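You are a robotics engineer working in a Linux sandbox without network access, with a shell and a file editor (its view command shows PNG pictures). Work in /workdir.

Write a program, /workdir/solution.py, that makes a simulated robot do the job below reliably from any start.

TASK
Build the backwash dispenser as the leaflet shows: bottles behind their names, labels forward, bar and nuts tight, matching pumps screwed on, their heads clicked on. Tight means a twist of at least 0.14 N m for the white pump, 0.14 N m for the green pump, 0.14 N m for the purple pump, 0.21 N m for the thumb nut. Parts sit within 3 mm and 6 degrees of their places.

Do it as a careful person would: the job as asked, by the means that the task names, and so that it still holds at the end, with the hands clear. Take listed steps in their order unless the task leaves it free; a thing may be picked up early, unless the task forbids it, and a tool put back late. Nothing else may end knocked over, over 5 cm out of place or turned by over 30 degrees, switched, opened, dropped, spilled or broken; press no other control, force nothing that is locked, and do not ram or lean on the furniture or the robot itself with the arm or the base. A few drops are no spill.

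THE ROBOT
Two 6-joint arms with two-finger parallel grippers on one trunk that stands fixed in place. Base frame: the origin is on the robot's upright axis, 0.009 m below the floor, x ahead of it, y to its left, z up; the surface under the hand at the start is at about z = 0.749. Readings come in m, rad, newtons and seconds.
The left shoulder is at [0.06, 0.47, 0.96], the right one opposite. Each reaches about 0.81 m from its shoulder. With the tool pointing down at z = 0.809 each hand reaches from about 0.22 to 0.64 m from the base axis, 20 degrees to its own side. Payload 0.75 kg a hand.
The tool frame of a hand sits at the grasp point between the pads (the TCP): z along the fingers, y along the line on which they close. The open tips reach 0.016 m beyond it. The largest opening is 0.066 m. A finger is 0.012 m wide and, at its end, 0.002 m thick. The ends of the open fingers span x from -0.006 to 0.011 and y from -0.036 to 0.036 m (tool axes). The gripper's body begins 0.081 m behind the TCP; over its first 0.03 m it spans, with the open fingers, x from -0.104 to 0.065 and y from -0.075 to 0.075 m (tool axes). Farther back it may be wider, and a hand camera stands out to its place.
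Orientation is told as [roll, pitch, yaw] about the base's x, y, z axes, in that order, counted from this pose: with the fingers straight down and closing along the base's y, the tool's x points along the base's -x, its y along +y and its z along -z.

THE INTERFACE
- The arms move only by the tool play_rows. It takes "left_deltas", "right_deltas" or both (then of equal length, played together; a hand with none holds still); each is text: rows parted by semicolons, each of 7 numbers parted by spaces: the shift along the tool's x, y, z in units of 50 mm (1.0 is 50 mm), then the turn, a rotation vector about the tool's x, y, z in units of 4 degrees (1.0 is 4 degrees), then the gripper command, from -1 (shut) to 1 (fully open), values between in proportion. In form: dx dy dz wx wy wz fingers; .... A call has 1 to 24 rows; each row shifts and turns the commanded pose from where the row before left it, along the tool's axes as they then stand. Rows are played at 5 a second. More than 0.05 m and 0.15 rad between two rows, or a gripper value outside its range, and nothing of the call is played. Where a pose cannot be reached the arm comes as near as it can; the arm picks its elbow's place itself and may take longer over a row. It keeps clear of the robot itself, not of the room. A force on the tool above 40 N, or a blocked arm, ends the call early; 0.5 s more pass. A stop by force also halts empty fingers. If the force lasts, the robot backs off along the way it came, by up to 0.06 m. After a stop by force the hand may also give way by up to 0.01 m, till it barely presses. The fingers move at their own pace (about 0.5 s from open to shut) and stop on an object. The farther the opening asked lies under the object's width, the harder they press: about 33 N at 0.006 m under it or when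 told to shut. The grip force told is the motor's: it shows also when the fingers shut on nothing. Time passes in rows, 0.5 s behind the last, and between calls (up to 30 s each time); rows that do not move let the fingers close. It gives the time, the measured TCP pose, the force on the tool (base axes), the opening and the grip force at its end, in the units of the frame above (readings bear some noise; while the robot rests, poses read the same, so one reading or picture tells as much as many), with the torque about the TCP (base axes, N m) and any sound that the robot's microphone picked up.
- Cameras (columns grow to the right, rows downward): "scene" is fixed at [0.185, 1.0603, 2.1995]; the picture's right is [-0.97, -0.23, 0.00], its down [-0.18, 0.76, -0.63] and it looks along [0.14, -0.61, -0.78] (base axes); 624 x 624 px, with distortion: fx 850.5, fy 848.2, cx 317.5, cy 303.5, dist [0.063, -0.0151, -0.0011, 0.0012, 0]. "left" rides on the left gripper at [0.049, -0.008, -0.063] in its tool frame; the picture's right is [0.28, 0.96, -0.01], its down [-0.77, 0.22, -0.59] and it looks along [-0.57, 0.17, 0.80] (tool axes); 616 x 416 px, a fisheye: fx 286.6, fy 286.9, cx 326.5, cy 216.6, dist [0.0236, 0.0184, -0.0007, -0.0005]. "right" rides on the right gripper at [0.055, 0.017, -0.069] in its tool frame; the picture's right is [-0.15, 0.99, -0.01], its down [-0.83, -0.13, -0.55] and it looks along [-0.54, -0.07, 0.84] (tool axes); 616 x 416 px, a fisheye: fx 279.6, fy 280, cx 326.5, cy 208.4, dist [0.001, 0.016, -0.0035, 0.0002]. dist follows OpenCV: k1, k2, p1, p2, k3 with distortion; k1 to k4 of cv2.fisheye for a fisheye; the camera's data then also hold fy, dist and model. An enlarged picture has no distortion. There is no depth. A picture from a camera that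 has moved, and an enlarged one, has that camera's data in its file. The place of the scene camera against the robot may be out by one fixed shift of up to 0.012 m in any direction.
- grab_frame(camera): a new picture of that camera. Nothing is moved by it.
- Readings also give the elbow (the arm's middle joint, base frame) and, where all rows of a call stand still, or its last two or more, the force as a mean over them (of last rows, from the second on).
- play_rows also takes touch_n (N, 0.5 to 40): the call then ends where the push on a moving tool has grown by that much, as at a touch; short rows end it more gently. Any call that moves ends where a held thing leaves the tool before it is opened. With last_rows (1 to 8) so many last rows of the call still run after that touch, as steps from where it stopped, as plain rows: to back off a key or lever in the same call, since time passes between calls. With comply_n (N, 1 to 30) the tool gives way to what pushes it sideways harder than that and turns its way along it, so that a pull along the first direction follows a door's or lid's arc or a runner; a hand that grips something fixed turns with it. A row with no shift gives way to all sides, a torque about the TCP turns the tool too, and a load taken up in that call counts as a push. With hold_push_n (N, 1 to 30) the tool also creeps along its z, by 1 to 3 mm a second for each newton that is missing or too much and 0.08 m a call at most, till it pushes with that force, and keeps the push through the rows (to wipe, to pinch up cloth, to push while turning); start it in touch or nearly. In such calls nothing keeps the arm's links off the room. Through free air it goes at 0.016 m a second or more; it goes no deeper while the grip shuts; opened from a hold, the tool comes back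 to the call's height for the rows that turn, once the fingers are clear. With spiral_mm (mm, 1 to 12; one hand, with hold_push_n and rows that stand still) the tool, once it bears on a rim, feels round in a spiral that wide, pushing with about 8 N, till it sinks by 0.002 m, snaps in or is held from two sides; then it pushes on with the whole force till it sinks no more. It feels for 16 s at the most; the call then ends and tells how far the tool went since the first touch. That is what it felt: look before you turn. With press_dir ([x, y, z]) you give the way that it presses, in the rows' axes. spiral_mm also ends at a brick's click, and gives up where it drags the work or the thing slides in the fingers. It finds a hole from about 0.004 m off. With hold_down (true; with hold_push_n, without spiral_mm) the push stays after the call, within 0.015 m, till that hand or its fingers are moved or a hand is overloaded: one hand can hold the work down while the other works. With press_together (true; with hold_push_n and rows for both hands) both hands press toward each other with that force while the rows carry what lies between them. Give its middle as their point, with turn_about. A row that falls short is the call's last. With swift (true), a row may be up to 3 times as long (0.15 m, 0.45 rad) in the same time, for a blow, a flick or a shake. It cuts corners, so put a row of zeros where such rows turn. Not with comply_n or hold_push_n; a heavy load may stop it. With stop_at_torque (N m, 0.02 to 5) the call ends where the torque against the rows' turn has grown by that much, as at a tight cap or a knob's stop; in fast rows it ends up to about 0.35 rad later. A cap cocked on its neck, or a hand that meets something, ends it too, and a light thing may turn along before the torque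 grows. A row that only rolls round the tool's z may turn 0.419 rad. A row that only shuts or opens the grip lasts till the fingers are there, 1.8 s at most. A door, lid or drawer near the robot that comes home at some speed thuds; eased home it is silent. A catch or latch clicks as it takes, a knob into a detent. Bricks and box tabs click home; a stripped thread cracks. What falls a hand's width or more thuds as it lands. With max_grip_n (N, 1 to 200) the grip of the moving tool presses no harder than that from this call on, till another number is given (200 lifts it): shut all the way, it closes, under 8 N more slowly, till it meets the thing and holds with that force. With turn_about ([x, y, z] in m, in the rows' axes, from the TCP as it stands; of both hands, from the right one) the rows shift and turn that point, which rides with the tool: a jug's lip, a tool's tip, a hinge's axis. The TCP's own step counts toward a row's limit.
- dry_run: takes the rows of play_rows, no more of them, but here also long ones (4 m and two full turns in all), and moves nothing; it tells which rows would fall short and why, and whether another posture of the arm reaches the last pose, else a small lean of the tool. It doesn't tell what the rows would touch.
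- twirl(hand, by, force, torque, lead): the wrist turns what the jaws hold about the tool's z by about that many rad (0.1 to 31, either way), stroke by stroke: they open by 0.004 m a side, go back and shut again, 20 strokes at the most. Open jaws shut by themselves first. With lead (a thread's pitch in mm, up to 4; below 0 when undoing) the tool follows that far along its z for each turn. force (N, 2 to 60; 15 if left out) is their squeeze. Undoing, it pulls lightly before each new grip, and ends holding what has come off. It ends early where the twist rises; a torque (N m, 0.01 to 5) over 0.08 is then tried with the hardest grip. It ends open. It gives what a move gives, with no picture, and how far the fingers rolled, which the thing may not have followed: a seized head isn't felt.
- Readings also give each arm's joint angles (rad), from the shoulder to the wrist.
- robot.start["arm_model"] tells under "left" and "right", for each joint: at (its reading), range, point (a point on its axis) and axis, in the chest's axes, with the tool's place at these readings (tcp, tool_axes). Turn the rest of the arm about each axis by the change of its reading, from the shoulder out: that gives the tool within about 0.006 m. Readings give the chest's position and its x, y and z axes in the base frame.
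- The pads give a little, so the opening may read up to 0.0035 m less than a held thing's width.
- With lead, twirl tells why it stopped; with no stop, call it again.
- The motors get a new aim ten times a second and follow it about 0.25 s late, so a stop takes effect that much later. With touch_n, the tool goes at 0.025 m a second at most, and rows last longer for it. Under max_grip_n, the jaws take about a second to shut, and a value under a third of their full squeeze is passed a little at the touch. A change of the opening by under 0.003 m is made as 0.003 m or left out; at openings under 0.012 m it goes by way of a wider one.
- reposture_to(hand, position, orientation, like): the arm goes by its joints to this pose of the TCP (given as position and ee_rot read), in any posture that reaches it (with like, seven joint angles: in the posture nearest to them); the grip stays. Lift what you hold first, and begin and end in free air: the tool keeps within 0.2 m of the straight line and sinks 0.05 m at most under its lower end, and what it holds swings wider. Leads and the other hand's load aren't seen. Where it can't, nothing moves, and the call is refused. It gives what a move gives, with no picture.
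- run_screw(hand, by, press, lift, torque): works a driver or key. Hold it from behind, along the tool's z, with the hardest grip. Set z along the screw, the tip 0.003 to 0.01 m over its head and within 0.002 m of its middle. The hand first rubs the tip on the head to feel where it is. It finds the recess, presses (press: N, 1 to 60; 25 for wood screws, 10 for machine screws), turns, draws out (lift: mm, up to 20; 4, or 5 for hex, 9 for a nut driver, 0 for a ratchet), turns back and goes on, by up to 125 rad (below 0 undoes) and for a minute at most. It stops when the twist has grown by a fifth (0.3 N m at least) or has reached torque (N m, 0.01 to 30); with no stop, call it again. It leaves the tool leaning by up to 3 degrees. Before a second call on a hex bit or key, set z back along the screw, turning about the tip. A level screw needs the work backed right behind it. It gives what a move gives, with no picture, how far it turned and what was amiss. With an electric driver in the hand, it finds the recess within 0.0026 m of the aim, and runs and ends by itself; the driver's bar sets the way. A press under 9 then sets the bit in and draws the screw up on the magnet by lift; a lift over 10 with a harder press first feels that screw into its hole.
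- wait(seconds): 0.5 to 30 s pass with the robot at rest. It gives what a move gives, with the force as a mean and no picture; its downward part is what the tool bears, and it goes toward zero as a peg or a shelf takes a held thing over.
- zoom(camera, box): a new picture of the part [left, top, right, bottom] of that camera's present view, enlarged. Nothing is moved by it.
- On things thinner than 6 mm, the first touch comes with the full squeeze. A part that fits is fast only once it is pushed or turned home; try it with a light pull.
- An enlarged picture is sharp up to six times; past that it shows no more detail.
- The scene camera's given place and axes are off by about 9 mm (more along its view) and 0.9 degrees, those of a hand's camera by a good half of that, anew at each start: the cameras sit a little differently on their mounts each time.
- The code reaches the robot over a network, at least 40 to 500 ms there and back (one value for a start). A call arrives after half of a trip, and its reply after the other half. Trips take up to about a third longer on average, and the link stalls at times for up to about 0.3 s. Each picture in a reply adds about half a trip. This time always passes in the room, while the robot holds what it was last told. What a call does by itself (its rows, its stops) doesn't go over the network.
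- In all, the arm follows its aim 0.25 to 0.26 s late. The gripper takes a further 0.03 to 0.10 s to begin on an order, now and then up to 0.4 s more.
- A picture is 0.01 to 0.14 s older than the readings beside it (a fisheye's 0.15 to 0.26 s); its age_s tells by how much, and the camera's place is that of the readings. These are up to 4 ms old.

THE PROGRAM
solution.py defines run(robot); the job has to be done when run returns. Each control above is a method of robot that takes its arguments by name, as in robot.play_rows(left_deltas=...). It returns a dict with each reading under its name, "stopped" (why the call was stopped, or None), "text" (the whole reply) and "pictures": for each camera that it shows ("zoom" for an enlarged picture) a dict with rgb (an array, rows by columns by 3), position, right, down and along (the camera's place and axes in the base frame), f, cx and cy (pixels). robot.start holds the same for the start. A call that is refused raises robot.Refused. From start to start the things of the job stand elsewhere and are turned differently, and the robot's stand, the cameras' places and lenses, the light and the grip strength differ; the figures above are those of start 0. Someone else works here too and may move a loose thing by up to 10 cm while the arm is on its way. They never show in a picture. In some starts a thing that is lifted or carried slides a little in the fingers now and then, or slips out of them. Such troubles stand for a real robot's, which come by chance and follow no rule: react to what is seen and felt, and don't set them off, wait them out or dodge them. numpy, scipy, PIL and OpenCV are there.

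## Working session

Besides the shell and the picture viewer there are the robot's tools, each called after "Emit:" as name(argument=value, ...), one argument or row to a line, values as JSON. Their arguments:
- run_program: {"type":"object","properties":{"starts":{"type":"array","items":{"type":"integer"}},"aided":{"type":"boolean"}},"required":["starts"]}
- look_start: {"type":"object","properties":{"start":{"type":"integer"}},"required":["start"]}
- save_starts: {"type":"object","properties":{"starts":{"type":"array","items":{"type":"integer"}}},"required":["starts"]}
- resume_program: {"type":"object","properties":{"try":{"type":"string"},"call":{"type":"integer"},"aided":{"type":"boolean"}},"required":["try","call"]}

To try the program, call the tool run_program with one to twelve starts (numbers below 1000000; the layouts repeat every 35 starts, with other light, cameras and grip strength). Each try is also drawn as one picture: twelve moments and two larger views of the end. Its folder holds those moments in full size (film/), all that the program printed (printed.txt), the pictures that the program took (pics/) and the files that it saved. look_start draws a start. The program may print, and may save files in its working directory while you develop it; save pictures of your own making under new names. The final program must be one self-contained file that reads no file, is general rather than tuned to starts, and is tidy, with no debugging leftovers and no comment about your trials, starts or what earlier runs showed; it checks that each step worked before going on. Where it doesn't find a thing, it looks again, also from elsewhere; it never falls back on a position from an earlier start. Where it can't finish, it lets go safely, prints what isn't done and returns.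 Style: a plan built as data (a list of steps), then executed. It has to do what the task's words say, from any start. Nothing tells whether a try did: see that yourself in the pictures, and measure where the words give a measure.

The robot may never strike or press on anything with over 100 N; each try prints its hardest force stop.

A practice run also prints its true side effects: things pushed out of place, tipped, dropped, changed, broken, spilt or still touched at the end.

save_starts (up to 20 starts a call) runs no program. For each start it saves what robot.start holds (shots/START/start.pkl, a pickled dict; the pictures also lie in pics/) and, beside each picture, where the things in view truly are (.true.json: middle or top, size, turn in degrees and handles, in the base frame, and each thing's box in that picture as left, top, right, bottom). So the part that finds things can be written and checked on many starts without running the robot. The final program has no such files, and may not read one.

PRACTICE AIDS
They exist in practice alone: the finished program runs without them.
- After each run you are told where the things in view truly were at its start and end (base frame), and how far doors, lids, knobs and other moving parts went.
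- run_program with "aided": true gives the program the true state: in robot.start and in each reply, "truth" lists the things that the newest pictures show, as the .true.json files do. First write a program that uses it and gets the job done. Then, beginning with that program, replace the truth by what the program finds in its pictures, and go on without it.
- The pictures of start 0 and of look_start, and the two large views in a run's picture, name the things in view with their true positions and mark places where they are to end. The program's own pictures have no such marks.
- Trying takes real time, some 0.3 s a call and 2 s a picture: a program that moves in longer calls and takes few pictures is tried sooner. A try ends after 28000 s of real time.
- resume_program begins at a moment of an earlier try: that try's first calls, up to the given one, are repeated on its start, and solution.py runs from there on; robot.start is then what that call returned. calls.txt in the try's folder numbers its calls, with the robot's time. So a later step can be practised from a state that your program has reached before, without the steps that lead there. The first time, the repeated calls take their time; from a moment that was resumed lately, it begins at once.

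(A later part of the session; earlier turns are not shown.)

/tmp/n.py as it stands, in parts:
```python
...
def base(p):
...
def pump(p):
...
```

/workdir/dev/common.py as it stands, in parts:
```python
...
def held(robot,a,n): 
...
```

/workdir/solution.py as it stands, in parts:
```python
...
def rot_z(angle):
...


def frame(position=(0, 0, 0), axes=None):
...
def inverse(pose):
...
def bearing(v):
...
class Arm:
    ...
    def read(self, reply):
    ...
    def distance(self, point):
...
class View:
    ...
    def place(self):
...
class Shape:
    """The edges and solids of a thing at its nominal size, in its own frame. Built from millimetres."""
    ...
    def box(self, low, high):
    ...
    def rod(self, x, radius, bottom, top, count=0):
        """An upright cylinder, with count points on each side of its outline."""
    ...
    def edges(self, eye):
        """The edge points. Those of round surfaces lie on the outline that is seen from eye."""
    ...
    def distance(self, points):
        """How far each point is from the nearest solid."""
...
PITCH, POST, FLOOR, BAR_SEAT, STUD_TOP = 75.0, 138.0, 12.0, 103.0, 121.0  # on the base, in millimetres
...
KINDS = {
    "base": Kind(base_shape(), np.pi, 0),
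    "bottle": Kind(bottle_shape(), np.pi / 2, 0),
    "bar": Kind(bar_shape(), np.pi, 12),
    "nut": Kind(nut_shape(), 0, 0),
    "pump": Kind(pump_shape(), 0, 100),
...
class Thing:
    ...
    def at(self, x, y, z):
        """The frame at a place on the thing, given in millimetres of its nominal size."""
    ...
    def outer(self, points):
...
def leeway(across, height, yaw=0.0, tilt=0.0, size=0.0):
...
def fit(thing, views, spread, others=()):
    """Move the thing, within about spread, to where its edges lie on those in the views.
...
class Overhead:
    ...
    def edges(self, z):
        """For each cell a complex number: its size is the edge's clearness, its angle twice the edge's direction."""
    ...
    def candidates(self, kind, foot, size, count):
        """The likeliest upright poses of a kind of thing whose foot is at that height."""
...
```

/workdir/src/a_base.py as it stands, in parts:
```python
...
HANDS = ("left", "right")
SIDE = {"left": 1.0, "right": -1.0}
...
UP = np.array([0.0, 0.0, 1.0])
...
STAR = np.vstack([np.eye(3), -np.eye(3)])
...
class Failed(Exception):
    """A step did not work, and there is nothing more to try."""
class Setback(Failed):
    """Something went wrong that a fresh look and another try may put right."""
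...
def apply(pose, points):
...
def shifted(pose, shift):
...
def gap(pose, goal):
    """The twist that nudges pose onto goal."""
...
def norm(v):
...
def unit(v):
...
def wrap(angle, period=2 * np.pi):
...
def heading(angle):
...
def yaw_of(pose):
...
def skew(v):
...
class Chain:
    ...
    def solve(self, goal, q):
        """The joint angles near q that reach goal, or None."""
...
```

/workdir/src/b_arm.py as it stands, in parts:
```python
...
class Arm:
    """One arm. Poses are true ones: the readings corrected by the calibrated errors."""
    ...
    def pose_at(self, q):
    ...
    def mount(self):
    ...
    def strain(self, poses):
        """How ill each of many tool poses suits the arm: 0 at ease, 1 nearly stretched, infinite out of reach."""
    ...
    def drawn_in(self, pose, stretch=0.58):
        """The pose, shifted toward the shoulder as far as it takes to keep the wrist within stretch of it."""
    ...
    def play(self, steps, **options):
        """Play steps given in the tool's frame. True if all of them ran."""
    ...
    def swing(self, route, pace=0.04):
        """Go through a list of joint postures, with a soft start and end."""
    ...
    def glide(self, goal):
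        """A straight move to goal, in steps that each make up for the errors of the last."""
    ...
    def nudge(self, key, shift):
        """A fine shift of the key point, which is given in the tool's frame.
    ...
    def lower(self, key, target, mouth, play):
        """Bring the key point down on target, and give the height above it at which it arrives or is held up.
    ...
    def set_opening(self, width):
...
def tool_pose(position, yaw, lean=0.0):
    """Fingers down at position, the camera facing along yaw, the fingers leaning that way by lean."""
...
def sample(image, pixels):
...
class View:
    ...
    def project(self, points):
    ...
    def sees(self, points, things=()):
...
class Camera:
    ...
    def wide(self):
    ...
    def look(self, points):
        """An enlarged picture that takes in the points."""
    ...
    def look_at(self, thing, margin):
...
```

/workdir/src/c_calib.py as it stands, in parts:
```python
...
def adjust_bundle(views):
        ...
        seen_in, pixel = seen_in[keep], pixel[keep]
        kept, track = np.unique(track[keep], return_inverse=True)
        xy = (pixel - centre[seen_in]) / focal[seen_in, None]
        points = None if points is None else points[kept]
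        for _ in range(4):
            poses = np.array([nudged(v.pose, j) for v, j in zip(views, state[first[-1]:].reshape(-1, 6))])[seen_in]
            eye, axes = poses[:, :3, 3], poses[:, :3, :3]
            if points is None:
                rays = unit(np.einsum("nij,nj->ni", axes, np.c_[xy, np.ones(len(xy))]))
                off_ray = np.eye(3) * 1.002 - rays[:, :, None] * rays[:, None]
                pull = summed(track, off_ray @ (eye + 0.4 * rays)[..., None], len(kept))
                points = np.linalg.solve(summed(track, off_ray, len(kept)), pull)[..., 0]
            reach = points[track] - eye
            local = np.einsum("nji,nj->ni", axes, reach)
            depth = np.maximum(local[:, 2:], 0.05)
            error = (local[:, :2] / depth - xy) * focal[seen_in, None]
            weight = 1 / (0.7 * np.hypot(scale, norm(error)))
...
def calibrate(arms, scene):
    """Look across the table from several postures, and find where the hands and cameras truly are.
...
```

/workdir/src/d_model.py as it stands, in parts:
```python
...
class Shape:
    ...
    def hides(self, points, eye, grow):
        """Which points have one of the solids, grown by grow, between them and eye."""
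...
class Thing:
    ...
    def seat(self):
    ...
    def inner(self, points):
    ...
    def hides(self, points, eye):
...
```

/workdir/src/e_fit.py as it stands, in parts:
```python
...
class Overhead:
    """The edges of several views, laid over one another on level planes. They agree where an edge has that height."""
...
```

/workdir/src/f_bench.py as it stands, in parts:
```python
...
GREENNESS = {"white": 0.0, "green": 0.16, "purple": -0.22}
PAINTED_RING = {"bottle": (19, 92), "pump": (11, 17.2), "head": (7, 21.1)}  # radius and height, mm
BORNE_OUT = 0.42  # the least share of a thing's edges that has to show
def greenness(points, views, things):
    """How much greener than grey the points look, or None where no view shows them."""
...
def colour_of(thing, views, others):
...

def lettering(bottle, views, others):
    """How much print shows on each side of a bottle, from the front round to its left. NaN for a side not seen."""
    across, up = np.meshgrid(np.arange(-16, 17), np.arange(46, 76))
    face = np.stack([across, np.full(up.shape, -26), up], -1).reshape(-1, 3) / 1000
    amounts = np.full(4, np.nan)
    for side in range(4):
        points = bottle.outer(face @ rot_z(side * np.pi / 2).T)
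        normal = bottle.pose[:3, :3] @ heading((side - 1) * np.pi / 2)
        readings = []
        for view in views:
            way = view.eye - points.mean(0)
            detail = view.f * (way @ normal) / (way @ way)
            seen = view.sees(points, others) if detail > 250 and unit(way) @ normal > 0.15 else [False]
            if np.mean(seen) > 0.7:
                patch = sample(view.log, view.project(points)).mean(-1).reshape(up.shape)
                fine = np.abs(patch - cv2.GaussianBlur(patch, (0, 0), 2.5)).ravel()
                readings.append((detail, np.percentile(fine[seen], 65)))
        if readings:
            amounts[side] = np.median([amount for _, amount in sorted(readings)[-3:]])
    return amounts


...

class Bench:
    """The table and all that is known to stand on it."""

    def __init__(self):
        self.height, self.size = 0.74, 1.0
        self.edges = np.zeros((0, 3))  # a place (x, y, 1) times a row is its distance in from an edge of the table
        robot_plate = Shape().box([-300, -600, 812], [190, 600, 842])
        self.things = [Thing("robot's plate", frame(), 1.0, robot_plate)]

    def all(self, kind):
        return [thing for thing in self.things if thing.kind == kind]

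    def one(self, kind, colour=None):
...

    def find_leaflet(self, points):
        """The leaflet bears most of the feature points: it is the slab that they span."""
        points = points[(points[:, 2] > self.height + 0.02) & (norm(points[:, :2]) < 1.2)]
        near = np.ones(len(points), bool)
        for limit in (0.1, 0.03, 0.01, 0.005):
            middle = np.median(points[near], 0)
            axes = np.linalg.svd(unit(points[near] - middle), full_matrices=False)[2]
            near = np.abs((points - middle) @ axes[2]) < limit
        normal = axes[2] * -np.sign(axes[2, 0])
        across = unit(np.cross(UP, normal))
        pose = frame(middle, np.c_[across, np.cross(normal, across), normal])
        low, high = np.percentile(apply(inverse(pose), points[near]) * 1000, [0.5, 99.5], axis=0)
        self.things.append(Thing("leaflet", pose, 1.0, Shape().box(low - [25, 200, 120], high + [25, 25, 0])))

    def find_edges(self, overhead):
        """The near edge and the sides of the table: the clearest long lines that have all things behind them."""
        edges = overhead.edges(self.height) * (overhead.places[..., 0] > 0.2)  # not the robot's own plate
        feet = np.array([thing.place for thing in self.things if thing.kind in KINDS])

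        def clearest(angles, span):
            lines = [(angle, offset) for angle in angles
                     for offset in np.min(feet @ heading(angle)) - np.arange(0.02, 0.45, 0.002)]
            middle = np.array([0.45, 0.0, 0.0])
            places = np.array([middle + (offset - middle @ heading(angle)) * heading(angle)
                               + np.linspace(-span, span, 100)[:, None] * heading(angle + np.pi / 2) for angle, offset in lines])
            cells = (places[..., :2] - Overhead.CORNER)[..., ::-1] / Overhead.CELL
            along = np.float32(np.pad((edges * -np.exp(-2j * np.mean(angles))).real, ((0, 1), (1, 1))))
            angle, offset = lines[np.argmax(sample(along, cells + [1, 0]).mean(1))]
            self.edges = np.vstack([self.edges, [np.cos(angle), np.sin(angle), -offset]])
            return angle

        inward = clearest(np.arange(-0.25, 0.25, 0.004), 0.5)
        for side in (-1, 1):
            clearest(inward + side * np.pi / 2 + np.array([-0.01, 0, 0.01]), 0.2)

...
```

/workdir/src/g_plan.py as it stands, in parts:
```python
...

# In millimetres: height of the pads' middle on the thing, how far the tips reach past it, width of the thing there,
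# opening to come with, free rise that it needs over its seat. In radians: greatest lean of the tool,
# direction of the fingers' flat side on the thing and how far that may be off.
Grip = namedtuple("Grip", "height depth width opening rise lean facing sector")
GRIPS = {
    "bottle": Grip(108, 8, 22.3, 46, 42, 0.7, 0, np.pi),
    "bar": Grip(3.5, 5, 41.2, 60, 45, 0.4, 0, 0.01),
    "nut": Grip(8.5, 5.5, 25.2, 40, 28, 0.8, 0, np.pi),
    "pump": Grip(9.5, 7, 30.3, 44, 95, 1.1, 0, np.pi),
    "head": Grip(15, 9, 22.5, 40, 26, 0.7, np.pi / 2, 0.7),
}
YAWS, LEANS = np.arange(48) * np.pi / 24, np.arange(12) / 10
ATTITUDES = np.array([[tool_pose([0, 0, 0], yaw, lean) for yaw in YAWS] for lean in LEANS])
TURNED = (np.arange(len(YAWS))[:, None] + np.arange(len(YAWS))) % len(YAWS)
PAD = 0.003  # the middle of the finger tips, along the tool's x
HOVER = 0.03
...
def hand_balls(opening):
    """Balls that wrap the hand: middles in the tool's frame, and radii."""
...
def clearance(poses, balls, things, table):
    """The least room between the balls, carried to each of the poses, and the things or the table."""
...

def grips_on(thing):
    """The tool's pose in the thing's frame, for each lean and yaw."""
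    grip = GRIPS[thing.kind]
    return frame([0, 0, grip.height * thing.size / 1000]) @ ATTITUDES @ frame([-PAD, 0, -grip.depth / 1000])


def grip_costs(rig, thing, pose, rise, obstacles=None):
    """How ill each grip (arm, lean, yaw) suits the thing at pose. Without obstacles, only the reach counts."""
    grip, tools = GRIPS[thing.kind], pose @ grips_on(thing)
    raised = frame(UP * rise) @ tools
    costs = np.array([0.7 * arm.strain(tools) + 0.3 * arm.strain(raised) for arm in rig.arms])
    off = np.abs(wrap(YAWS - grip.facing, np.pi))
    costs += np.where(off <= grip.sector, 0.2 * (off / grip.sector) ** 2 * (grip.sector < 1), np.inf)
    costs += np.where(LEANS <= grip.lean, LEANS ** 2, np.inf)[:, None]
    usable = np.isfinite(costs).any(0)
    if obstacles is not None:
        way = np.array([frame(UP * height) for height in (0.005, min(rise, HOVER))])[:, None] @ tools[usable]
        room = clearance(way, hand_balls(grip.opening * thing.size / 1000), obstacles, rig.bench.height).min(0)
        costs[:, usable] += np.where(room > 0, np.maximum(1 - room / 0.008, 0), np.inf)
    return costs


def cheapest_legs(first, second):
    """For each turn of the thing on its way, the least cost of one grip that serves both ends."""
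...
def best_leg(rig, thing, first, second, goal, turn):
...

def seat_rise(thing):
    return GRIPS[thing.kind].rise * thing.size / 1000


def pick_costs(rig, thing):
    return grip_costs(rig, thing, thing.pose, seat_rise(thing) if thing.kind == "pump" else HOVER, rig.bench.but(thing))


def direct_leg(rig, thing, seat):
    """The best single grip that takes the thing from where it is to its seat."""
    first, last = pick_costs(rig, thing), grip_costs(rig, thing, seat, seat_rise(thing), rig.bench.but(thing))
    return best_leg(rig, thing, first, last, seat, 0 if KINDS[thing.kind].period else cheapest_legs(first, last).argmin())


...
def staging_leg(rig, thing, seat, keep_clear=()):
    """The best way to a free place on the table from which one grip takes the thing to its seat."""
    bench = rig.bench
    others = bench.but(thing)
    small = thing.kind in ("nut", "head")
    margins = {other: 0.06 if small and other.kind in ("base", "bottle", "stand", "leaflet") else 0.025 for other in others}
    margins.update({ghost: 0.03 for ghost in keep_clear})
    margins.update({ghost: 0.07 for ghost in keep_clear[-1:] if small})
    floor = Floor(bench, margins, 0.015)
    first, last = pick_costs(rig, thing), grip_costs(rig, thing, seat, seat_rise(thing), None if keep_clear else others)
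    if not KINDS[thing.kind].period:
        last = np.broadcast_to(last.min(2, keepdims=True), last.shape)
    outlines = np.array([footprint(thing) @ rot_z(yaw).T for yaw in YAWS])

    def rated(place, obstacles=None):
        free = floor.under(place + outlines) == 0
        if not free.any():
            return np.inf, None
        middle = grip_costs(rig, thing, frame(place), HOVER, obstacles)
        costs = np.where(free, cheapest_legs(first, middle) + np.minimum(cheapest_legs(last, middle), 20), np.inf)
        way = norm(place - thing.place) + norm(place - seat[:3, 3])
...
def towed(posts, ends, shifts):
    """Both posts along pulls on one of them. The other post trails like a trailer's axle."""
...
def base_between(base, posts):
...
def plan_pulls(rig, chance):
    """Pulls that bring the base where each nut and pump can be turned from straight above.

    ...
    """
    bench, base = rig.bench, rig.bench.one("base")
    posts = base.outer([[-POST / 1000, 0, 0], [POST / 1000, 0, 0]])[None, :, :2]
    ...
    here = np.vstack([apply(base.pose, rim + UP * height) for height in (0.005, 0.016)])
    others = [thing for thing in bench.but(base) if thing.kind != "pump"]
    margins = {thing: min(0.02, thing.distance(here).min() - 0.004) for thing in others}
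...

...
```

```bash
cd /workdir; python3 - <<'E'
f='src/f_bench.py'; s=open(f).read()
a=s.index('class Bench'); b=s.index('    def find_leaflet')
s=s[:a]+'''def name_plates(base, side):
    """Points on the three name plates, were they on that side (-1: front, 1: back) of the base."""
    return np.array([base.outer(np.array([[slot * PITCH + x, side * 35.8, z] for x in range(-22, 23, 4)
                                          for z in (17, 20, 23)]) / 1000) for slot in (-1, 0, 1)])


def colours_of_names(base, side, views, things):
    """The colours of the name plates on that side of the base, along its x. None if none show there."""
    values = [greenness(plate, views, things) for plate in name_plates(base, side)]
    if None in values or np.diff(np.sort(values)).min() < 0.06:
        return None
    return [sorted(GREENNESS, key=GREENNESS.get)[rank] for rank in np.argsort(np.argsort(values))]


class Bench:
    """The table and all that is known to stand on it."""

    def __init__(self):
        self.height, self.size = 0.74, 1.0
        self.edges = np.zeros((0, 3))  # a place (x, y, 1) times a row is its distance in from an edge of the table
        robot = Shape().box([-600, -130, 812], [600, 360, 842]).rod(-470, 70, 842, 1000).rod(470, 70, 842, 1000)
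        self.fixtures = {"robot": Thing("robot", frame([0.06, 0, 0], rot_z(np.pi / 2)), shape=robot)}
        self.parts = [Thing(kind) for kind in ("base", "bar", "stud", "stud", "nut", "nut")]
        self.parts += [Thing(kind, colour=colour) for kind in PAINTED_RING for colour in GREENNESS]
        self.base = self.one("base")
        for part in self.parts[1:]:
            host = {"pump": "bottle", "head": "pump"}.get(part.kind)
            part.host = self.one(host, part.colour) if host else self.base
        for stud, along in zip(self.all("stud"), (-POST, POST)):
            stud.along, stud.mounted = along, True
        self.missing = [part for part in self.parts if not part.mounted]

    @property
    def things(self):
        return [*self.fixtures.values(), *(part for part in self.parts if part.pose is not None and part not in self.missing)]

    def all(self, kind):
        return [part for part in self.parts if part.kind == kind]

    def one(self, kind, colour=None):
        return next(part for part in self.all(kind) if part.colour == colour)

    def but(self, *things):
        return [thing for thing in self.things if thing not in things]

    def riders(self, thing):
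        """All that is mounted on the thing, or on what is mounted on it."""
        direct = [part for part in self.parts if part.mounted and part.host is thing]
        return direct + [rider for part in direct for rider in self.riders(part)]

    def move(self, thing, pose):
        for rider in self.riders(thing):
            rider.pose = pose @ inverse(thing.pose) @ rider.pose
        thing.pose = pose

    def refit(self, thing, views, spread):
        """Fit the thing to the views. False, and no change, if they don't show it."""
        trial = Thing(thing.kind, thing.pose, thing.size)
        seen = fit(trial, views, spread, self.but(thing)) > BORNE_OUT
        if seen:
            self.move(thing, trial.pose)
        return seen

    def in_from_edge(self, points):
        return np.min(points[..., :2] @ self.edges[:, :2].T + self.edges[:, 2], -1)

    def search(self, overhead, kind):
        """All things of a kind that stand clear of the known things, the best seen first."""
        foot = self.height + KINDS[kind].waits_at * self.size / 1000
        spread = leeway(0.003, 0.003, 0.04 * bool(KINDS[kind].period))
        if self.base.pose is None:
            spread = leeway(0.008, 0.008, 0.04, size=0.05)

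        def clear_of(thing, others):
            return all(other.distance(thing.outer([[0, 0, 0.01]]))[0] > 0.006 for other in others)

        found = []
        for pose in overhead.candidates(kind, foot, self.size, 3 if kind in ("base", "bar") else 20):
            thing = Thing(kind, pose, self.size)
            if clear_of(thing, self.things) and fit(thing, overhead.views, spread, self.things) > 0.5 * BORNE_OUT:
                found.append((fit(thing, overhead.views, 0.3 * spread, self.things), thing))
        things = []
        for support, thing in sorted(found, key=lambda entry: -entry[0]):
            if support > BORNE_OUT and clear_of(thing, things):
                thing.colour = colour_of(thing, overhead.views, self.things)
                things.append(thing)
        return things

    def find_missing(self, overhead):
        for kind in KINDS:
            if any(part.kind == kind for part in self.missing) and (kind == "base" or self.base.pose is not None):
                for found in self.search(overhead, kind):
                    part = next((part for part in self.missing if (part.kind, part.colour) == (kind, found.colour)), None)
                    if part:
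                        self.enter(part, found)

    def enter(self, part, found):
        """Note where a part was found. The first sight of some parts also tells of what they stand on."""
        first_sight = part.pose is None
        if first_sight:
            part.pose, part.size = found.pose, found.size
        if first_sight and part is self.base:
            self.height, self.size = part.place[2], part.size
            for stud in self.all("stud"):
                stud.pose, stud.size = stud.seat, part.size
        if first_sight and part.kind == "bar":
            self.fixtures["rest"] = Thing("rest", part.at(0, 0, -12), self.size, Shape().rod(0, 58, 0, 10))
        if "stand" not in self.fixtures and all(pump.pose is not None for pump in self.all("pump")):
            feet = np.array([pump.at(0, 0, -100)[:3, 3] for pump in self.all("pump")])
            shape = Shape().box([-95, -22, 0], [95, 22, 99]).box([-95, -30, 0], [95, 30, 8])
            self.fixtures["stand"] = Thing("stand", frame(feet.mean(0), rot_z(bearing(feet[0] - feet[1]))), self.size, shape)
        self.move(part, found.pose)
        self.missing.remove(part)

'''+s[b:]
s=s.replace('''        self.things.append(Thing("leaflet", pose, 1.0, Shape().box(low - [25, 200, 120], high + [25, 25, 0])))''',
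'''        blank = max(25, 420 - (high - low)[0])
        self.fixtures["leaflet"] = Thing("leaflet", pose, shape=Shape().box(low - [blank, 200, 120], high + [blank, 25, 0]))''')
s=s.replace("for thing in self.things if thing.kind in KINDS])","for thing in self.parts])")
s=s.replace('''for thing in self.things
                         if thing.kind in ("base"''','''for thing in self.parts
                         if thing.kind in ("base"''')
open(f,'w').write(s)

f='src/g_plan.py'; s=open(f).read()
a=s.index('# In millimetres: height'); b=s.index('YAWS, LEANS')
s=s[:a]+'''# In millimetres: height of the pads' middle on the thing, how far the tips reach past it, width of the thing there,
# opening to come with, height over its seat at which it meets its host and at which it is clear of everything.
# In radians: greatest lean of the tool, direction of the fingers' flat side on the thing and how far that may be off.
Grip = namedtuple("Grip", "height depth width opening mouth rise lean facing sector")
GRIPS = {
    "bottle": Grip(108, 8, 22.3, 46, 18.3, 130, 0.7, 0, np.pi),
    "bar": Grip(3.5, 5, 41.2, 60, 27, 52, 0.4, 0, 0.01),
    "nut": Grip(8.5, 5.5, 25.2, 40, 12, 42, 0.8, 0, np.pi),
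    "pump": Grip(9.5, 7, 30.3, 44, 13, 108, 1.1, 0, np.pi),
    "head": Grip(15, 9, 22.5, 40, 8.5, 38, 0.7, np.pi / 2, 0.7),
}
'''+s[b:]
print(s[s.index('def grips_on'):s.index('def grip_costs')])
s=s.replace('''    return best_leg(rig, thing, first, last, seat, 0 if KINDS[thing.kind].period else cheapest_legs(first, last).argmin())''',
'''    turns = alike_turns(thing)
    return best_leg(rig, thing, first, last, seat, turns[cheapest_legs(first, last)[turns].argmin()])''')
s=s.replace('''def seat_rise(thing):''','''def alike_turns(thing):
    """The turns with which the thing sits equally well in its seat."""
    return np.arange(0, len(YAWS), {"nut": 1, "pump": 1, "bar": len(YAWS) // 2}.get(thing.kind, len(YAWS)))


def seat_rise(thing):''')
s=s.replace('''    if not KINDS[thing.kind].period:
        last = np.broadcast_to(last.min(2, keepdims=True), last.shape)
''','''    last = last[:, :, TURNED[alike_turns(thing)]].min(2)
''')
s=s.replace('bench, base = rig.bench, rig.bench.one("base")','bench, base = rig.bench, rig.bench.base')
s=s.replace('if thing.kind != "pump"]','if thing.kind not in ("pump", "stud")]')
open(f,'w').write(s)
E
grep -n "depth" runs/021_start7/solution.py | tail -3; sed -n '/^def run(robot)/,$p' runs/021_start7/solution.py | cut -c1-200 | head -12;  sed -n '/^def run(robot)/,$p' runs/018_start7/solution.py | cut -c1-200 | head -22
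```

```text
def grips_on(thing):
    """The tool's pose in the thing's frame, for each lean and yaw."""
    grip = GRIPS[thing.kind]
    return frame([0, 0, grip.height * thing.size / 1000]) @ ATTITUDES @ frame([-PAD, 0, -grip.depth / 1000])



457:            depth = np.maximum(local[:, 2:], 0.05)
458:            error = (local[:, :2] / depth - xy) * focal[seen_in, None]
461:            by_point = (by_local * (focal[seen_in] * weight / depth[:, 0])[:, None, None]) @ axes.transpose(0, 2, 1)
def run(robot):
    arms,cams=setup(robot); a=arms['right']; L=arms['left']; T=truth(robot); off=np.array([.0015,0,0])
    def under(n):
        a.swing([a.solve(tool_pose([.3,-.3,1.0],1.2)),a.solve(tool_pose([.33,-.07,1.08],np.pi/2,1.2))])
        L.swing([L.solve(tool_pose([.33,.03,1.08],-np.pi/2,.95))]); keep(n,cams['left'].look(apply(a.pose,[0,0,.02])+.025*BALL),other=a.pose)
        L.swing([rest_posture(L)]);a.swing([a.solve(tool_pose([.3,-.3,1.0],1.2))])
    A=frame(np.array([.327,-.268,.736])); G=A@tool_pose([0,0,.0185],1)
    a.fingers=2*.046/.066-1; goto(a,shifted(G,UP*.05),1.0); funnel(a,G); a.set_opening(0); a.line(shifted(G,UP*.05)); under('nut')
    goto(a,shifted(G,UP*.05),1.0); funnel(a,G); a.set_opening(.046); a.line(shifted(G,UP*.05))
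    n='purple pump head'
    A=tpose(T[n]); A=shifted(A@frame([0,.0112,0]),off*0)
    P=np.array([.419,-.047,.830+.0611])
def run(robot):
    arms,cams=setup(robot); a=arms['right']; n='thumb nut';T=truth(robot); b=T['dispenser base']; s=b['size'][0]/.31; B=tpose(b)
    def roll(by,step,**k):
        m=int(abs(by)/step)+1; return a.play([frame(axes=rot_z(by/m))]*m,**k)
    def creep(n,d,m):
        o=[]
        for i in range(m):
            a.play([frame(axes=rot_z(d))]); o.append('%.2f/%d%s'%(a.reply['right_wrist_torque'][2],truth(robot,'right')[n]['yaw'],txt(a.reply)))
        print(d,*o)
    creep(n,.04,10); creep(n,-.04,20); creep(n,.06,14)
    a.set_opening(.046); a.line(shifted(a.pose,UP*.05))
    off=np.array([.0015,0,0])
    def take(n,P,h,up=.04):
        A=shifted(tpose(truth(robot)[n]),off); y=a.outward(A[:3,3])+1.5
        G=tool_pose(A[:3,3]+UP*h,y)
        a.fingers=2*.046/.066-1; goto(a,shifted(G,UP*.05),1.0); funnel(a,G); a.set_opening(0); rep(a,'grip')
        for u in(.02,.05,up): a.line(shifted(G,UP*u),pace=.01); held(robot,a,n)
        keep(n,cams['right'].wide())
    n='purple pump'; P=np.array([.419,-.048,.869])+off; take(n,P,.087+.017,.11)
    G=tool_pose(P+UP*.017,a.outward(P)+2.2)
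    a.swing([a.solve(shifted(G,UP*.1))]); funnel(a,G,(.1,.09,.07,.05,.03,.015,.008,.003)); held(robot,a,n); keep(n,cams['right'].wide())
    for i in range(5): a.line(shifted(a.pose,-UP*.003),pace=.002); rep(a,'press')
```

```bash
cd /workdir; sed -i 's|frame(\[-PAD, 0, -grip.depth / 1000\])|frame([-PAD, 0, grip.depth / 1000 - TIP])|; s|"bar": Grip(3.5, 5,|"bar": Grip(3.5, 6.5,|; s|^PAD = 0.003  # the middle of the finger tips, along the tool.s x|PAD, TIP = 0.003, 0.016  # the middle of the finger tips, along the tool'"'"'s x and z|' src/g_plan.py
cat > src/h_rig.py <<'E'


# ---------------------------------------------------------------- moving about and looking

# ahead, to the arm's own side, lean
SURVEY_STOPS = [(0.30, 0.45, -0.15), (0.52, 0.44, 0.1), (0.47, 0.18, 0.1), (0.31, 0.12, -0.15)]
SURVEY_VARIANTS = [(0.0, 0.0), (-0.1, -0.6), (0.06, 0.6)]  # shift to the arm's own side, yaw


class Rig:
    """The robot and what it knows of the table."""

    def __init__(self, robot):
        self.arms = [Arm(robot, hand) for hand in HANDS]
        self.scene = Camera(robot, "scene")
        self.bench = Bench()
        self.views = []  # of the last survey
        self.chance = np.random.default_rng(0)

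    def nearest_arm(self, point):
        return min(self.arms, key=lambda arm: arm.distance(point))

    def route(self, arm, goal):
        """The postures on the lowest way to goal that leaves room round the hand and its load."""
        balls, things = hand_balls(arm.width), self.bench.but(arm.held)
        if arm.held:
            load = apply(arm.hold, arm.held.shape.edges(np.ones(3))[::3] * arm.held.size)
            balls = np.vstack([balls, np.insert(load, 3, 0.0, 1)])

        def shortfall(postures):
            poses = np.array([arm.pose_at(q) for a, b in zip([arm.q] + postures, postures)
                              for q in np.linspace(a, b, int(norm((b - a) * [25, 25, 20, 10, 10, 6])) + 2)])
            room, places = clearance(poses, balls, things, self.bench.height), poses[:, :3, 3]
            near_ends = np.minimum(*(room[end] + 0.1 * norm(places - places[end]) for end in (0, -1)))
            return np.max(np.minimum(0.03, near_ends - 0.003) - room)

        routes = [[goal]]
        for stretch, height in itertools.product((0.58, 0.47), self.bench.height + np.arange(0.1, 0.36, 0.04)):
            routes.append([arm.drawn_in(shifted(pose, UP * max(height - pose[2, 3], 0)), stretch)
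                           for pose in (arm.pose, goal)] + [goal])
        least, best = np.inf, None
        for poses in routes:
            postures = [arm.solve(pose) for pose in poses]
            if all(posture is not None for posture in postures) and (lack := shortfall(postures)) < least - 0.002:
                least, best = lack, postures
            if least <= 0:
                break
        if best is None:
            raise Setback("the place is out of reach")
        return best

    def go(self, arm, goal):
        for _ in range(3):
            if all(arm.swing([posture]) for posture in self.route(arm, goal) if norm(posture - arm.q) > 0.02):
                return
        raise Setback("the arm was stopped on its way")

    def park(self, arm):
        if norm(gap(arm.pose, arm.rest)[:3]) > 0.03:
            self.go(arm, arm.rest)

    def travel(self, arm, goal):
        """Put the other arm away, then take this one to goal."""
        self.park(self.arms[arm is self.arms[0]])
        self.go(arm, goal)

    def look_for(self, *parts):
        """Look over the whole table, from other places each time, until these and all other missing parts are found."""
        bench = self.bench
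        bench.missing += [part for part in parts if part not in bench.missing]
        for shift, yaw in SURVEY_VARIANTS:
            self.views = []
            for arm in self.arms:
                side = SIDE[arm.hand]
                for ahead, aside, lean in SURVEY_STOPS:
                    self.travel(arm, arm.drawn_in(tool_pose([ahead, side * (aside + shift), 1.03], side * yaw, lean)))
                    self.views.append(arm.camera.wide())
            self.park(self.arms[-1])
            self.views += [self.scene.look([x, y, bench.height + 0.04] + STAR * [0.17, 0.2, 0.05])
                           for x in (0.34, 0.56) for y in (-0.33, 0, 0.33)]
            overhead = Overhead(self.views)
            bench.find_missing(overhead)
            if not bench.missing:
                return overhead
        raise Failed(f"the {bench.missing[0]} is nowhere to be seen")

    def level(self, views):
        """Tip the frame that the calibration gave until the table is level in it."""
        turn, self.bench.height = self.bench.lean()
        for arm in self.arms:
            origin = frame(arm.chain.points[0])
            arm.errors[12:] = gap(origin, turn @ arm.foot() @ origin)[:5]
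        self.scene.errors = gap(self.scene.told, turn @ self.scene.pose)
        for thing in self.bench.things:
            thing.pose = turn @ thing.pose if thing.kind == "leaflet" else frame(apply(turn, thing.place), thing.pose[:3, :3])
        for view in views:
            view.place()

    def face_view(self, points, normal):
        """A view of points on an upright face, from the best place that a hand can get to. None if there is none."""
        count, middle, options = 6000, points.mean(0), []
        for arm in self.arms:
            poses = self.chance.choice(ATTITUDES.reshape(-1, 4, 4), count)
            in_picture = unit(self.chance.uniform([-0.25, -0.4, 1], [0.25, -0.1, 1], (count, 3)))
            sight = np.einsum("nij,nj->ni", poses[:, :3, :3], in_picture @ arm.mount[:3, :3].T)
            distance = self.chance.uniform(0.2, 0.35, count)
            poses[:, :3, 3] = middle - sight * distance[:, None] - poses[:, :3, :3] @ arm.mount[:3, 3]
            merit = np.minimum(-sight @ normal, 0.6) - 0.05 * arm.strain(poses) - distance
            usable = np.isfinite(merit) & (-sight @ normal > 0.16) & (poses[:, 0, 3] > 0.2)
            poses, merit = poses[usable], merit[usable]
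            free = clearance(poses, hand_balls(arm.width), self.bench.things, self.bench.height) > 0.035
            options += zip(merit[free], itertools.repeat(arm), poses[free])
        for _, arm, pose in sorted(options, key=lambda option: -option[0])[:300]:
            hidden = np.any([thing.hides(points, (pose @ arm.mount)[:3, 3]) for thing in self.bench.things], 0)
            if hidden.mean() < 0.2 and arm.solve(pose) is not None:
                self.travel(arm, pose)
                return arm.camera.look(middle + 1.3 * (points - middle))
        return None

    def spot(self, arm, thing, spread):
        """Look at the thing from where the hand is, and fit it. False if it isn't there."""
        return self.bench.refit(thing, [arm.camera.look_at(thing, 0.004 + 2.5 * spread[0, 0])], spread)

    def check_hold(self, arm):
        """See how the held thing lies in the fingers."""
        thing = arm.held
        thing.pose = arm.pose @ arm.hold
        view = arm.camera.look_at(thing, 0.008)
        view.carried = []
        axes, pads = arm.pose[:3, :3], apply(arm.pose, [PAD, 0, TIP / 2])
        spread = np.zeros((7, 7))
        spread[:3, :3], spread[3:6, 3:6] = axes * [0.0015, 0.0005, 0.0015], axes * [0.008, 0.03, 0.03]
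        spread[:3, 3:6] = -skew(thing.place - pads) @ spread[3:6, 3:6]
        if not any(self.bench.refit(thing, [view], share * spread) for share in (1, 3)):
            raise Setback(f"the {thing} doesn't lie in the fingers as it should")
        arm.hold = inverse(arm.pose) @ thing.pose
E
cat > src/i_moves.py <<'E'


# ---------------------------------------------------------------- taking and putting

def upright(pose):
    return frame(pose[:3, 3], rot_z(yaw_of(pose)))


def reach_down(arm, goal, mouth=0.012, play=0.0012):
    """From above, bring the open fingers down round a thing. Gives how far short of goal they stay."""
    tips = np.array([PAD, 0, TIP])
    arm.step(shifted(goal, UP * 0.022))
    return arm.lower(tips, apply(goal, tips), mouth, play)


def let_go(arm, opening):
    """Open the fingers and rise clear."""
    if arm.held:
        arm.held.pose, arm.held = arm.pose @ arm.hold, None
    arm.set_opening(opening)
    arm.glide(shifted(arm.pose, UP * (HOVER + 0.005)))


def opening_for(thing):
    return GRIPS[thing.kind].opening * thing.size / 1000


def grasp(arm, thing):
    if abs(arm.set_opening(0) - GRIPS[thing.kind].width * thing.size / 1000) > 0.004:
        let_go(arm, opening_for(thing))
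        raise Setback(f"the fingers missed the {thing}")


def pick(rig, thing, leg):
    arm = leg.arm
    arm.set_opening(opening_for(thing))
    rig.travel(arm, shifted(thing.pose @ leg.grip, UP * HOVER))
    if not rig.spot(arm, thing, leeway(0.003, 0.001, 0.03)):
        raise Setback(f"the {thing} is not where it was")
    reach_down(arm, thing.pose @ leg.grip)
    grasp(arm, thing)
    arm.held, arm.hold, thing.mounted = thing, inverse(arm.pose) @ thing.pose, False
    arm.hold[1, 3] = 0
    arm.glide(shifted(arm.pose, UP * lift_of(thing)))
    rig.check_hold(arm)


def set_down(rig, arm, goal):
    """Stand the held thing at goal."""
    thing = arm.held
    rig.travel(arm, arm.drawn_in(shifted(goal @ inverse(arm.hold), UP * (lift_of(thing) + 0.005))))
    rig.check_hold(arm)
    arm.glide(shifted(goal @ inverse(arm.hold), UP * 0.022))
    arm.lower(arm.hold[:3, 3], goal[:3, 3] - 0.001 * UP, 0.0, 0.003)
    let_go(arm, opening_for(thing))
    thing.pose = upright(shifted(thing.pose, UP * (goal[2, 3] - thing.place[2])))
    if not rig.spot(arm, thing, leeway(0.003, 0.001, 0.04)):
        raise Setback(f"the {thing} didn't stay where it was put")


def hover_over_seat(rig, arm, turn):
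    """Bring the held thing over its seat, measuring the host from two places and the thing in the fingers."""
    thing, bench = arm.held, rig.bench

    def over(height):
        return shifted(thing.seat @ turn @ inverse(arm.hold), UP * height)

    aside = over(seat_rise(thing) + 0.02) @ frame([0, 0.04, 0])
    aside = min(aside, aside @ frame([0, -0.08, 0]), key=lambda pose: arm.distance(pose[:3, 3]))
    rig.travel(arm, arm.drawn_in(aside))
    views = [arm.camera.look_at(thing.host, 0.01)]
    rig.check_hold(arm)
    bench.refit(thing.host, views, leeway(0.002, 0.001, 0.005))
    arm.glide(over(seat_rise(thing)))
    arm.glide(over(GRIPS[thing.kind].mouth / 1000 + 0.025))
    views.append(arm.camera.look_at(thing.host, 0.006))
    if not bench.refit(thing.host, views, leeway(0.0015, 0.0015, 0.005)):
        raise Setback(f"the {thing.host} is not where it was")
    rig.check_hold(arm)


def seat_offset(thing):
    """The twist from the thing's seat to the thing, turns that make no difference left out."""
    period = 2 * np.pi / len(alike_turns(thing))
    yaw = yaw_of(thing.pose) - yaw_of(thing.seat)
    return gap(thing.seat @ frame(axes=rot_z(yaw - wrap(yaw, period) * (period > 1))), thing.pose)


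# millimetres over its seat down to which a thing goes without screwing or pressing
LOOSE_AT = {"bottle": 0, "bar": 0, "nut": 6, "pump": 9, "head": 4.5}
TRIES = [(0, 0), (1, 0), (-1, 0), (0, 1), (0, -1), (1.6, 0.8), (-1.6, -0.8), (1.6, -0.8), (-1.6, 0.8)]  # mm, tool's x and y


def insert(rig, arm, turn):
    """Lower the held thing into its seat. Where it is held up at the mouth, try again a little to one side."""
    thing = arm.held
    mouth, loose = np.array([GRIPS[thing.kind].mouth, LOOSE_AT[thing.kind]]) * thing.size / 1000
    hover_over_seat(rig, arm, turn)
    for offset in TRIES:
        seat = shifted(thing.seat @ turn, upright(arm.pose)[:3, :2] @ offset / 1000)
        arm.step(shifted(seat @ inverse(arm.hold), UP * (mouth + 0.017)))
        height = arm.lower(arm.hold[:3, 3], seat[:3, 3] + UP * (loose - 0.001), mouth - loose + 0.001, 0.0005)
        if height - 0.001 < 0.5 * (mouth - loose):
            return let_go(arm, opening_for(thing))
        arm.glide(shifted(arm.pose, UP * 0.025))
        rig.check_hold(arm)
    raise Setback(f"the {thing} won't go in")


def is_seated(rig, arm, thing, height, slack):
    """Look whether the thing sits squarely in its seat, at most slack above height (both in millimetres)."""
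    rig.spot(arm, thing.host, leeway(0.001, 0.001, 0.003))
    if not rig.spot(arm, thing, leeway(0.002, 0.003, 0.03, 0.02)):
        return False
    off = seat_offset(thing)
    return norm(off[:2]) < 0.0025 and off[2] < (height + slack) * thing.size / 1000 and norm(off[3:5]) < 0.06


def carry_in(rig, thing):
    """Take the thing to its seat, by way of a place on the table where one grip doesn't serve."""
    for _ in range(4):
        leg = direct_leg(rig, thing, thing.seat)
        detour = staging_leg(rig, thing, thing.seat) if leg.cost > 2 and thing.kind != "pump" else None
        if detour and detour.cost + 1.5 < leg.cost:
            pick(rig, thing, detour)
            set_down(rig, detour.arm, detour.goal)
        elif np.isfinite(leg.cost):
            turn = inverse(thing.seat) @ leg.goal
            pick(rig, thing, leg)
            insert(rig, leg.arm, turn)
            thing.mounted = is_seated(rig, leg.arm, thing, LOOSE_AT[thing.kind], 2.5)
            if not thing.mounted:
                raise Setback(f"the {thing} doesn't sit right")
            return
    raise Failed(f"no grip takes the {thing} to its seat")


# ---------------------------------------------------------------- screwing, pressing, towing

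STROKE = 4.8  # rad


def plumb_grip(arm, point, roll):
    """The tool upright with its tips round point, the wrist rolled that far from its middle."""
    return tool_pose(point + UP * TIP, arm.outward(point) - roll)


def roll(arm, angle, pace=0.3, **options):
    count = int(abs(angle) / pace) + 1
    return arm.play([frame(axes=rot_z(angle / count))] * count, **options)


def twist_up(arm, torque):
    """Turn on in small steps until the wrist feels the torque twice running. Gives the last twist felt."""
    felt = [0.0, 0.0]
    while min(felt[-2:]) < torque and len(felt) < 24 and roll(arm, 0.03):
        felt.append(arm.reply[arm.hand + "_wrist_torque"][2])
    return min(felt[-2:])


def screw_down(rig, thing, torque):
    """Turn the thing clockwise, stroke by stroke, until it is down and takes the torque."""
    arm, opening = rig.nearest_arm(thing.place), opening_for(thing)
    arm.set_opening(opening)
    rig.travel(arm, arm.drawn_in(plumb_grip(arm, thing.place + UP * HOVER, -2.75)))
    if not is_seated(rig, arm, thing, LOOSE_AT[thing.kind], 3):
        raise Setback(f"the {thing} doesn't sit right")
    tips, low = np.array([0, 0, TIP]), np.append(thing.place[:2], thing.seat[2, 3] + 0.0035)
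    arm.step(plumb_grip(arm, low + UP * 0.025, -2.75))
    arm.lower(tips, low + UP * 0.002, 0.012, 0.001)
    for _ in range(16):
        grasp(arm, thing)
        tight = not roll(arm, STROKE, stop_at_torque=0.12) and twist_up(arm, torque) >= torque
        if tight:
            break
        arm.set_opening(opening)
        roll(arm, -wrap(yaw_of(plumb_grip(arm, low, -2.75)) - yaw_of(arm.pose) - 3) - 3, 0.41)
        for _ in range(4):
            off = low - apply(arm.pose, tips)
            if norm(off * [1, 1, 0.35]) > 0.0008:
                arm.nudge(tips, 0.8 * off)
    let_go(arm, opening)
    if not (tight and is_seated(rig, arm, thing, 0, 2)):
        raise Setback(f"the {thing} isn't screwed down")


def press_home(rig, head):
    """Press on the head with the finger tips until it has snapped down."""
    arm, tips = rig.nearest_arm(head.place), np.array([PAD, 0, TIP])
    rig.travel(arm, arm.drawn_in(plumb_grip(arm, head.place + UP * (HOVER + 0.01), 0)))
    if not is_seated(rig, arm, head, LOOSE_AT["head"], 3):
        raise Setback(f"the {head} doesn't sit right")
    top = head.at(0, 0, 21)[:3, 3]
    arm.set_opening(0.009)
    arm.lower(tips, top, 0.0, 0.0008)
    for _ in range(25):
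        if not arm.nudge(tips, np.append(0.6 * (top - apply(arm.pose, tips))[:2], -0.004)) or arm.force[2] > 30:
            break
    arm.glide(plumb_grip(arm, top + UP * 0.035, 0))
    arm.glide(plumb_grip(arm, top + UP * 0.02, 0))
    arm.set_opening(opening_for(head))
    if not is_seated(rig, arm, head, 0, 1.5):
        raise Setback(f"the {head} isn't clicked on")


def tow(rig, pull):
    """Draw the base along by one of its posts."""
    bench, base = rig.bench, rig.bench.base
    posts = base.outer([[-POST / 1000, 0, 0.09], [POST / 1000, 0, 0.09]])
    shift = np.append(pull.goal - pull.start, 0)
    grips = ATTITUDES @ frame([-PAD, 0, 0.012])
    way = np.array([frame(posts[pull.end] + offset) for offset in
                    (0.07 * UP, *np.linspace(0, shift, 5), shift + 0.07 * UP)])[:, None, None] @ grips
    room = clearance(way, hand_balls(0.04), bench.but(base, *bench.riders(base)), bench.height).min(0)
    outward = np.array([heading(yaw) for yaw in YAWS]) @ unit(shift)
    costs = np.array([arm.strain(way[1:-1]).max(0) for arm in rig.arms]) + LEANS[:, None] ** 2 \
        + 100 * np.maximum(0.02 - room, 0) + 20 * np.maximum(outward - 0.1, 0) + 20 * np.maximum(LEANS - 0.7, 0)[:, None]
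    if not np.isfinite(costs.min()):
        raise Setback("no grip serves to draw the base")
    hand, lean, yaw = np.unravel_index(costs.argmin(), costs.shape)
    arm, post = rig.arms[hand], base.inner(posts[pull.end])
    arm.set_opening(0.04)
    rig.travel(arm, arm.drawn_in(way[0, lean, yaw]))
    if not rig.spot(arm, base, leeway(0.003, 0.001, 0.01)):
        raise Setback("the base is not where it was")
    grip = frame(base.outer(post)) @ grips[lean, yaw]
    arm.glide(shifted(grip, UP * 0.03))
    reach_down(arm, grip)
    arm.set_opening(0)
    start = arm.pose
    for share in np.linspace(0, 1, int(norm(shift) / 0.04) + 2)[1:].tolist() + [1]:
        if arm.width > 0.008:
            arm.step(shifted(grip, shift * share))
    moved = gap(start, arm.pose)[None, :2]
    bench.move(base, base_between(base, towed(posts[None, :, :2], np.array([pull.end]), moved)[0, -1]).pose)
    arm.set_opening(0.04)
    arm.glide(arm.drawn_in(shifted(arm.pose, UP * 0.085)))
    views = [arm.camera.wide(), rig.scene.look_at(base, 0.05)]
    if not (bench.refit(base, views, leeway(0.008, 0.001, 0.05)) and bench.refit(base, views, leeway(0.002, 0.001, 0.01))):
        raise Setback("the base didn't follow the pull")
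E
cat > src/j_job.py <<'E'


# ---------------------------------------------------------------- the steps

def find_parts(rig):
    points, views = calibrate(rig.arms, rig.scene)
    rig.bench.find_leaflet(points)
    overhead = rig.look_for()
    rig.level(views + rig.views)
    rig.bench.find_edges(overhead)
    rig.views = views + rig.views


def read_label(rig, bottle):
    """Find the bottle's labelled side, going round to look at sides that haven't shown yet."""
    others = rig.bench.but(bottle)
    for side in range(5):
        if face_label_forward(bottle, rig.views, others):
            return
        if side < 4 and np.isnan(lettering(bottle, rig.views, others)[side]):
            rig.views += filter(None, [rig.face_view(*bottle_side(bottle, side))])
    raise Setback(f"the label of the {bottle} doesn't show")


def read_labels(rig):
    for bottle in rig.bench.all("bottle"):
        read_label(rig, bottle)


def bring_base(rig):
    for _ in range(8):
        pulls, in_the_way, ghosts = plan_pulls(rig, rig.chance)
        for thing in sorted(in_the_way, key=lambda thing: rig.nearest_arm(thing.place).distance(thing.place)):
            leg = staging_leg(rig, thing, ghosts[-1].at(0, 0, 12 if thing.kind == "bottle" else 110), ghosts)
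            if not leg.arm:
                raise Failed(f"there is no room for the {thing}")
            pick(rig, thing, leg)
            set_down(rig, leg.arm, leg.goal)
        if not pulls:
            return
        tow(rig, pulls[0])
    raise Failed("the base won't come within reach")


def read_names(rig):
    """Find the side of the base that bears the names, and with them each bottle's pocket."""
    bench, base = rig.bench, rig.bench.base
    for side in sorted((-1, 1), key=lambda side: side * base.pose[0, 1]):
        view = rig.face_view(name_plates(base, side).reshape(-1, 3), side * base.pose[:3, 1])
        colours = view and colours_of_names(base, side, [view], bench.things)
        if colours:
            break
    else:
        raise Setback("the names don't show")
    if side > 0:
        base.pose = base.pose @ frame(axes=rot_z(np.pi))
        for stud in bench.all("stud"):
            stud.along = -stud.along
    for slot, colour in zip((side, 0, -side), colours):
        bench.one("bottle", colour).along = slot * PITCH


def stand_bottle(rig, colour):
    carry_in(rig, rig.bench.one("bottle", colour))


def lay_bar(rig):
    carry_in(rig, rig.bench.one("bar"))


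def fit_nut(rig, number):
    nut, stud = (sorted(rig.bench.all(kind), key=lambda thing: thing.place[1])[number] for kind in ("nut", "stud"))
    nut = rig.bench.all("nut")[number]
    if not nut.mounted:
        nut.host = stud
        carry_in(rig, nut)
    screw_down(rig, nut, 0.34)


def fit_pump(rig, colour):
    pump = rig.bench.one("pump", colour)
    if not pump.mounted:
        carry_in(rig, pump)
    screw_down(rig, pump, 0.28)


def fit_head(rig, colour):
    head = rig.bench.one("head", colour)
    head.host.pose = frame(head.host.place, rig.bench.base.pose[:3, :3])
    if not head.mounted:
        carry_in(rig, head)
    press_home(rig, head)


Step = namedtuple("Step", "text action arguments", defaults=[()])
PLAN = [
    Step("find the parts", find_parts),
    Step("find the bottles' labels", read_labels),
    Step("bring the base within reach", bring_base),
    Step("read the names on the base", read_names),
    *(Step(f"stand the {colour} bottle behind its name", stand_bottle, (colour,)) for colour in GREENNESS),
    Step("lay the locking bar on", lay_bar),
    *(Step(f"screw thumb nut {number + 1} tight", fit_nut, (number,)) for number in range(2)),
    *(Step(f"screw the {colour} pump tight", fit_pump, (colour,)) for colour in GREENNESS),
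    *(Step(f"click the {colour} head on", fit_head, (colour,)) for colour in GREENNESS),
]


def run(robot):
    rig = Rig(robot)
    for number, step in enumerate(PLAN):
        try:
            step.action(rig, *step.arguments)
        except (Failed, robot.Refused) as trouble:
            print(f"Stopped: {trouble}. Not done: " + "; ".join(step.text for step in PLAN[number:]))
            break
    for arm in rig.arms:
        rig.park(arm)
E
python3 - <<'E'
f='/workdir/src/f_bench.py'; s=open(f).read()
a=s.index('def lettering'); b=s.index('def name_plates')
s=s[:a]+'''LABEL = np.stack(np.meshgrid(np.arange(-16, 17), -26, np.arange(46, 76)), -1)[0] / 1000


def bottle_side(bottle, side):
    """Points where a label would be on that side of the bottle, counted from the front, and the side's normal."""
    turn = rot_z(side * np.pi / 2)
    return bottle.outer(LABEL.reshape(-1, 3) @ turn.T), -bottle.pose[:3, :3] @ turn[:, 1]


def lettering(bottle, views, others):
    """How much print shows on each side of a bottle. NaN for a side not seen."""
    amounts = np.full(4, np.nan)
    for side in range(4):
        points, normal = bottle_side(bottle, side)
        readings = []
        for view in views:
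            way = view.eye - points.mean(0)
            detail = view.f * (way @ normal) / (way @ way)
            seen = view.sees(points, others) if detail > 250 and unit(way) @ normal > 0.15 else [False]
            if np.mean(seen) > 0.7:
                patch = sample(view.log, view.project(points)).mean(-1).reshape(LABEL.shape[:2])
                fine = np.abs(patch - cv2.GaussianBlur(patch, (0, 0), 2.5)).ravel()
                readings.append((detail, np.percentile(fine[seen], 65)))
        if readings:
            amounts[side] = np.median([amount for _, amount in sorted(readings)[-3:]])
    return amounts


def face_label_forward(bottle, views, others):
    """Turn the bottle's frame so that its front is the labelled side. False if the views leave that open."""
    amounts = lettering(bottle, views, others)
    side = np.argmax(np.nan_to_num(amounts, nan=0.016))
    known = amounts[side] > 0.016 or np.isnan(amounts).sum() == 1
    if known:
        bottle.pose = bottle.pose @ frame(axes=rot_z(side * np.pi / 2))
    return known


'''+s[b:]
open(f,'w').write(s)
f='/workdir/src/g_plan.py'; s=open(f).read()
s=s.replace('''def pick_costs(rig, thing):
    return grip_costs(rig, thing, thing.pose, seat_rise(thing) if thing.kind == "pump" else HOVER, rig.bench.but(thing))''','''def lift_of(thing):
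    """How far the thing has to rise straight up from where it waits."""
    return 0.1 * thing.size if thing.kind == "pump" else HOVER


def pick_costs(rig, thing):
    return grip_costs(rig, thing, thing.pose, lift_of(thing), rig.bench.but(thing))''')
open(f,'w').write(s)
E
head -c 600 runs/030_start35/calls.txt; python3 -c "
import json;print(json.load(open('/workdir/shots/3/pics/000_scene.true.json'))['things'][0])"; python3 -V
```

```text
1 3.7 s play_rows
2 6.9 s play_rows
3 7.2 s zoom
4 10.1 s play_rows
5 10.4 s zoom
6 12.9 s play_rows
7 13.2 s zoom
8 16.6 s play_rows
9 16.9 s zoom
10 19.6 s play_rows
11 19.9 s zoom
12 23.0 s play_rows
13 23.3 s zoom
14 26.1 s play_rows
15 26.3 s zoom
16 29.5 s play_rows
17 29.8 s zoom
18 34.7 s play_rows
19 39.1 s play_rows
20 39.4 s zoom
21 42.4 s play_rows
22 42.6 s zoom
23 45.2 s play_rows
24 45.5 s zoom
25 48.8 s play_rows
26 49.1 s zoom
27 51.8 s play_rows
28 52.1 s zoom
29 55.3 s play_rows
30 55.5 s zoom
31 58.3 s play_rows
32 58.6 s zoom
33 61.7 s play_rows
34 62.0 s zoom
35 67.0 s pl{'name': 'dispenser base', 'centre': [0.492, 0.024, 0.808], 'size': [0.306, 0.083, 0.119], 'yaw': 6.0, 'tilt': 0, 'foot_top_z': [0.748, 0.867], 'box': [219, 261, 387, 411]}
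Python 3.13.15
```

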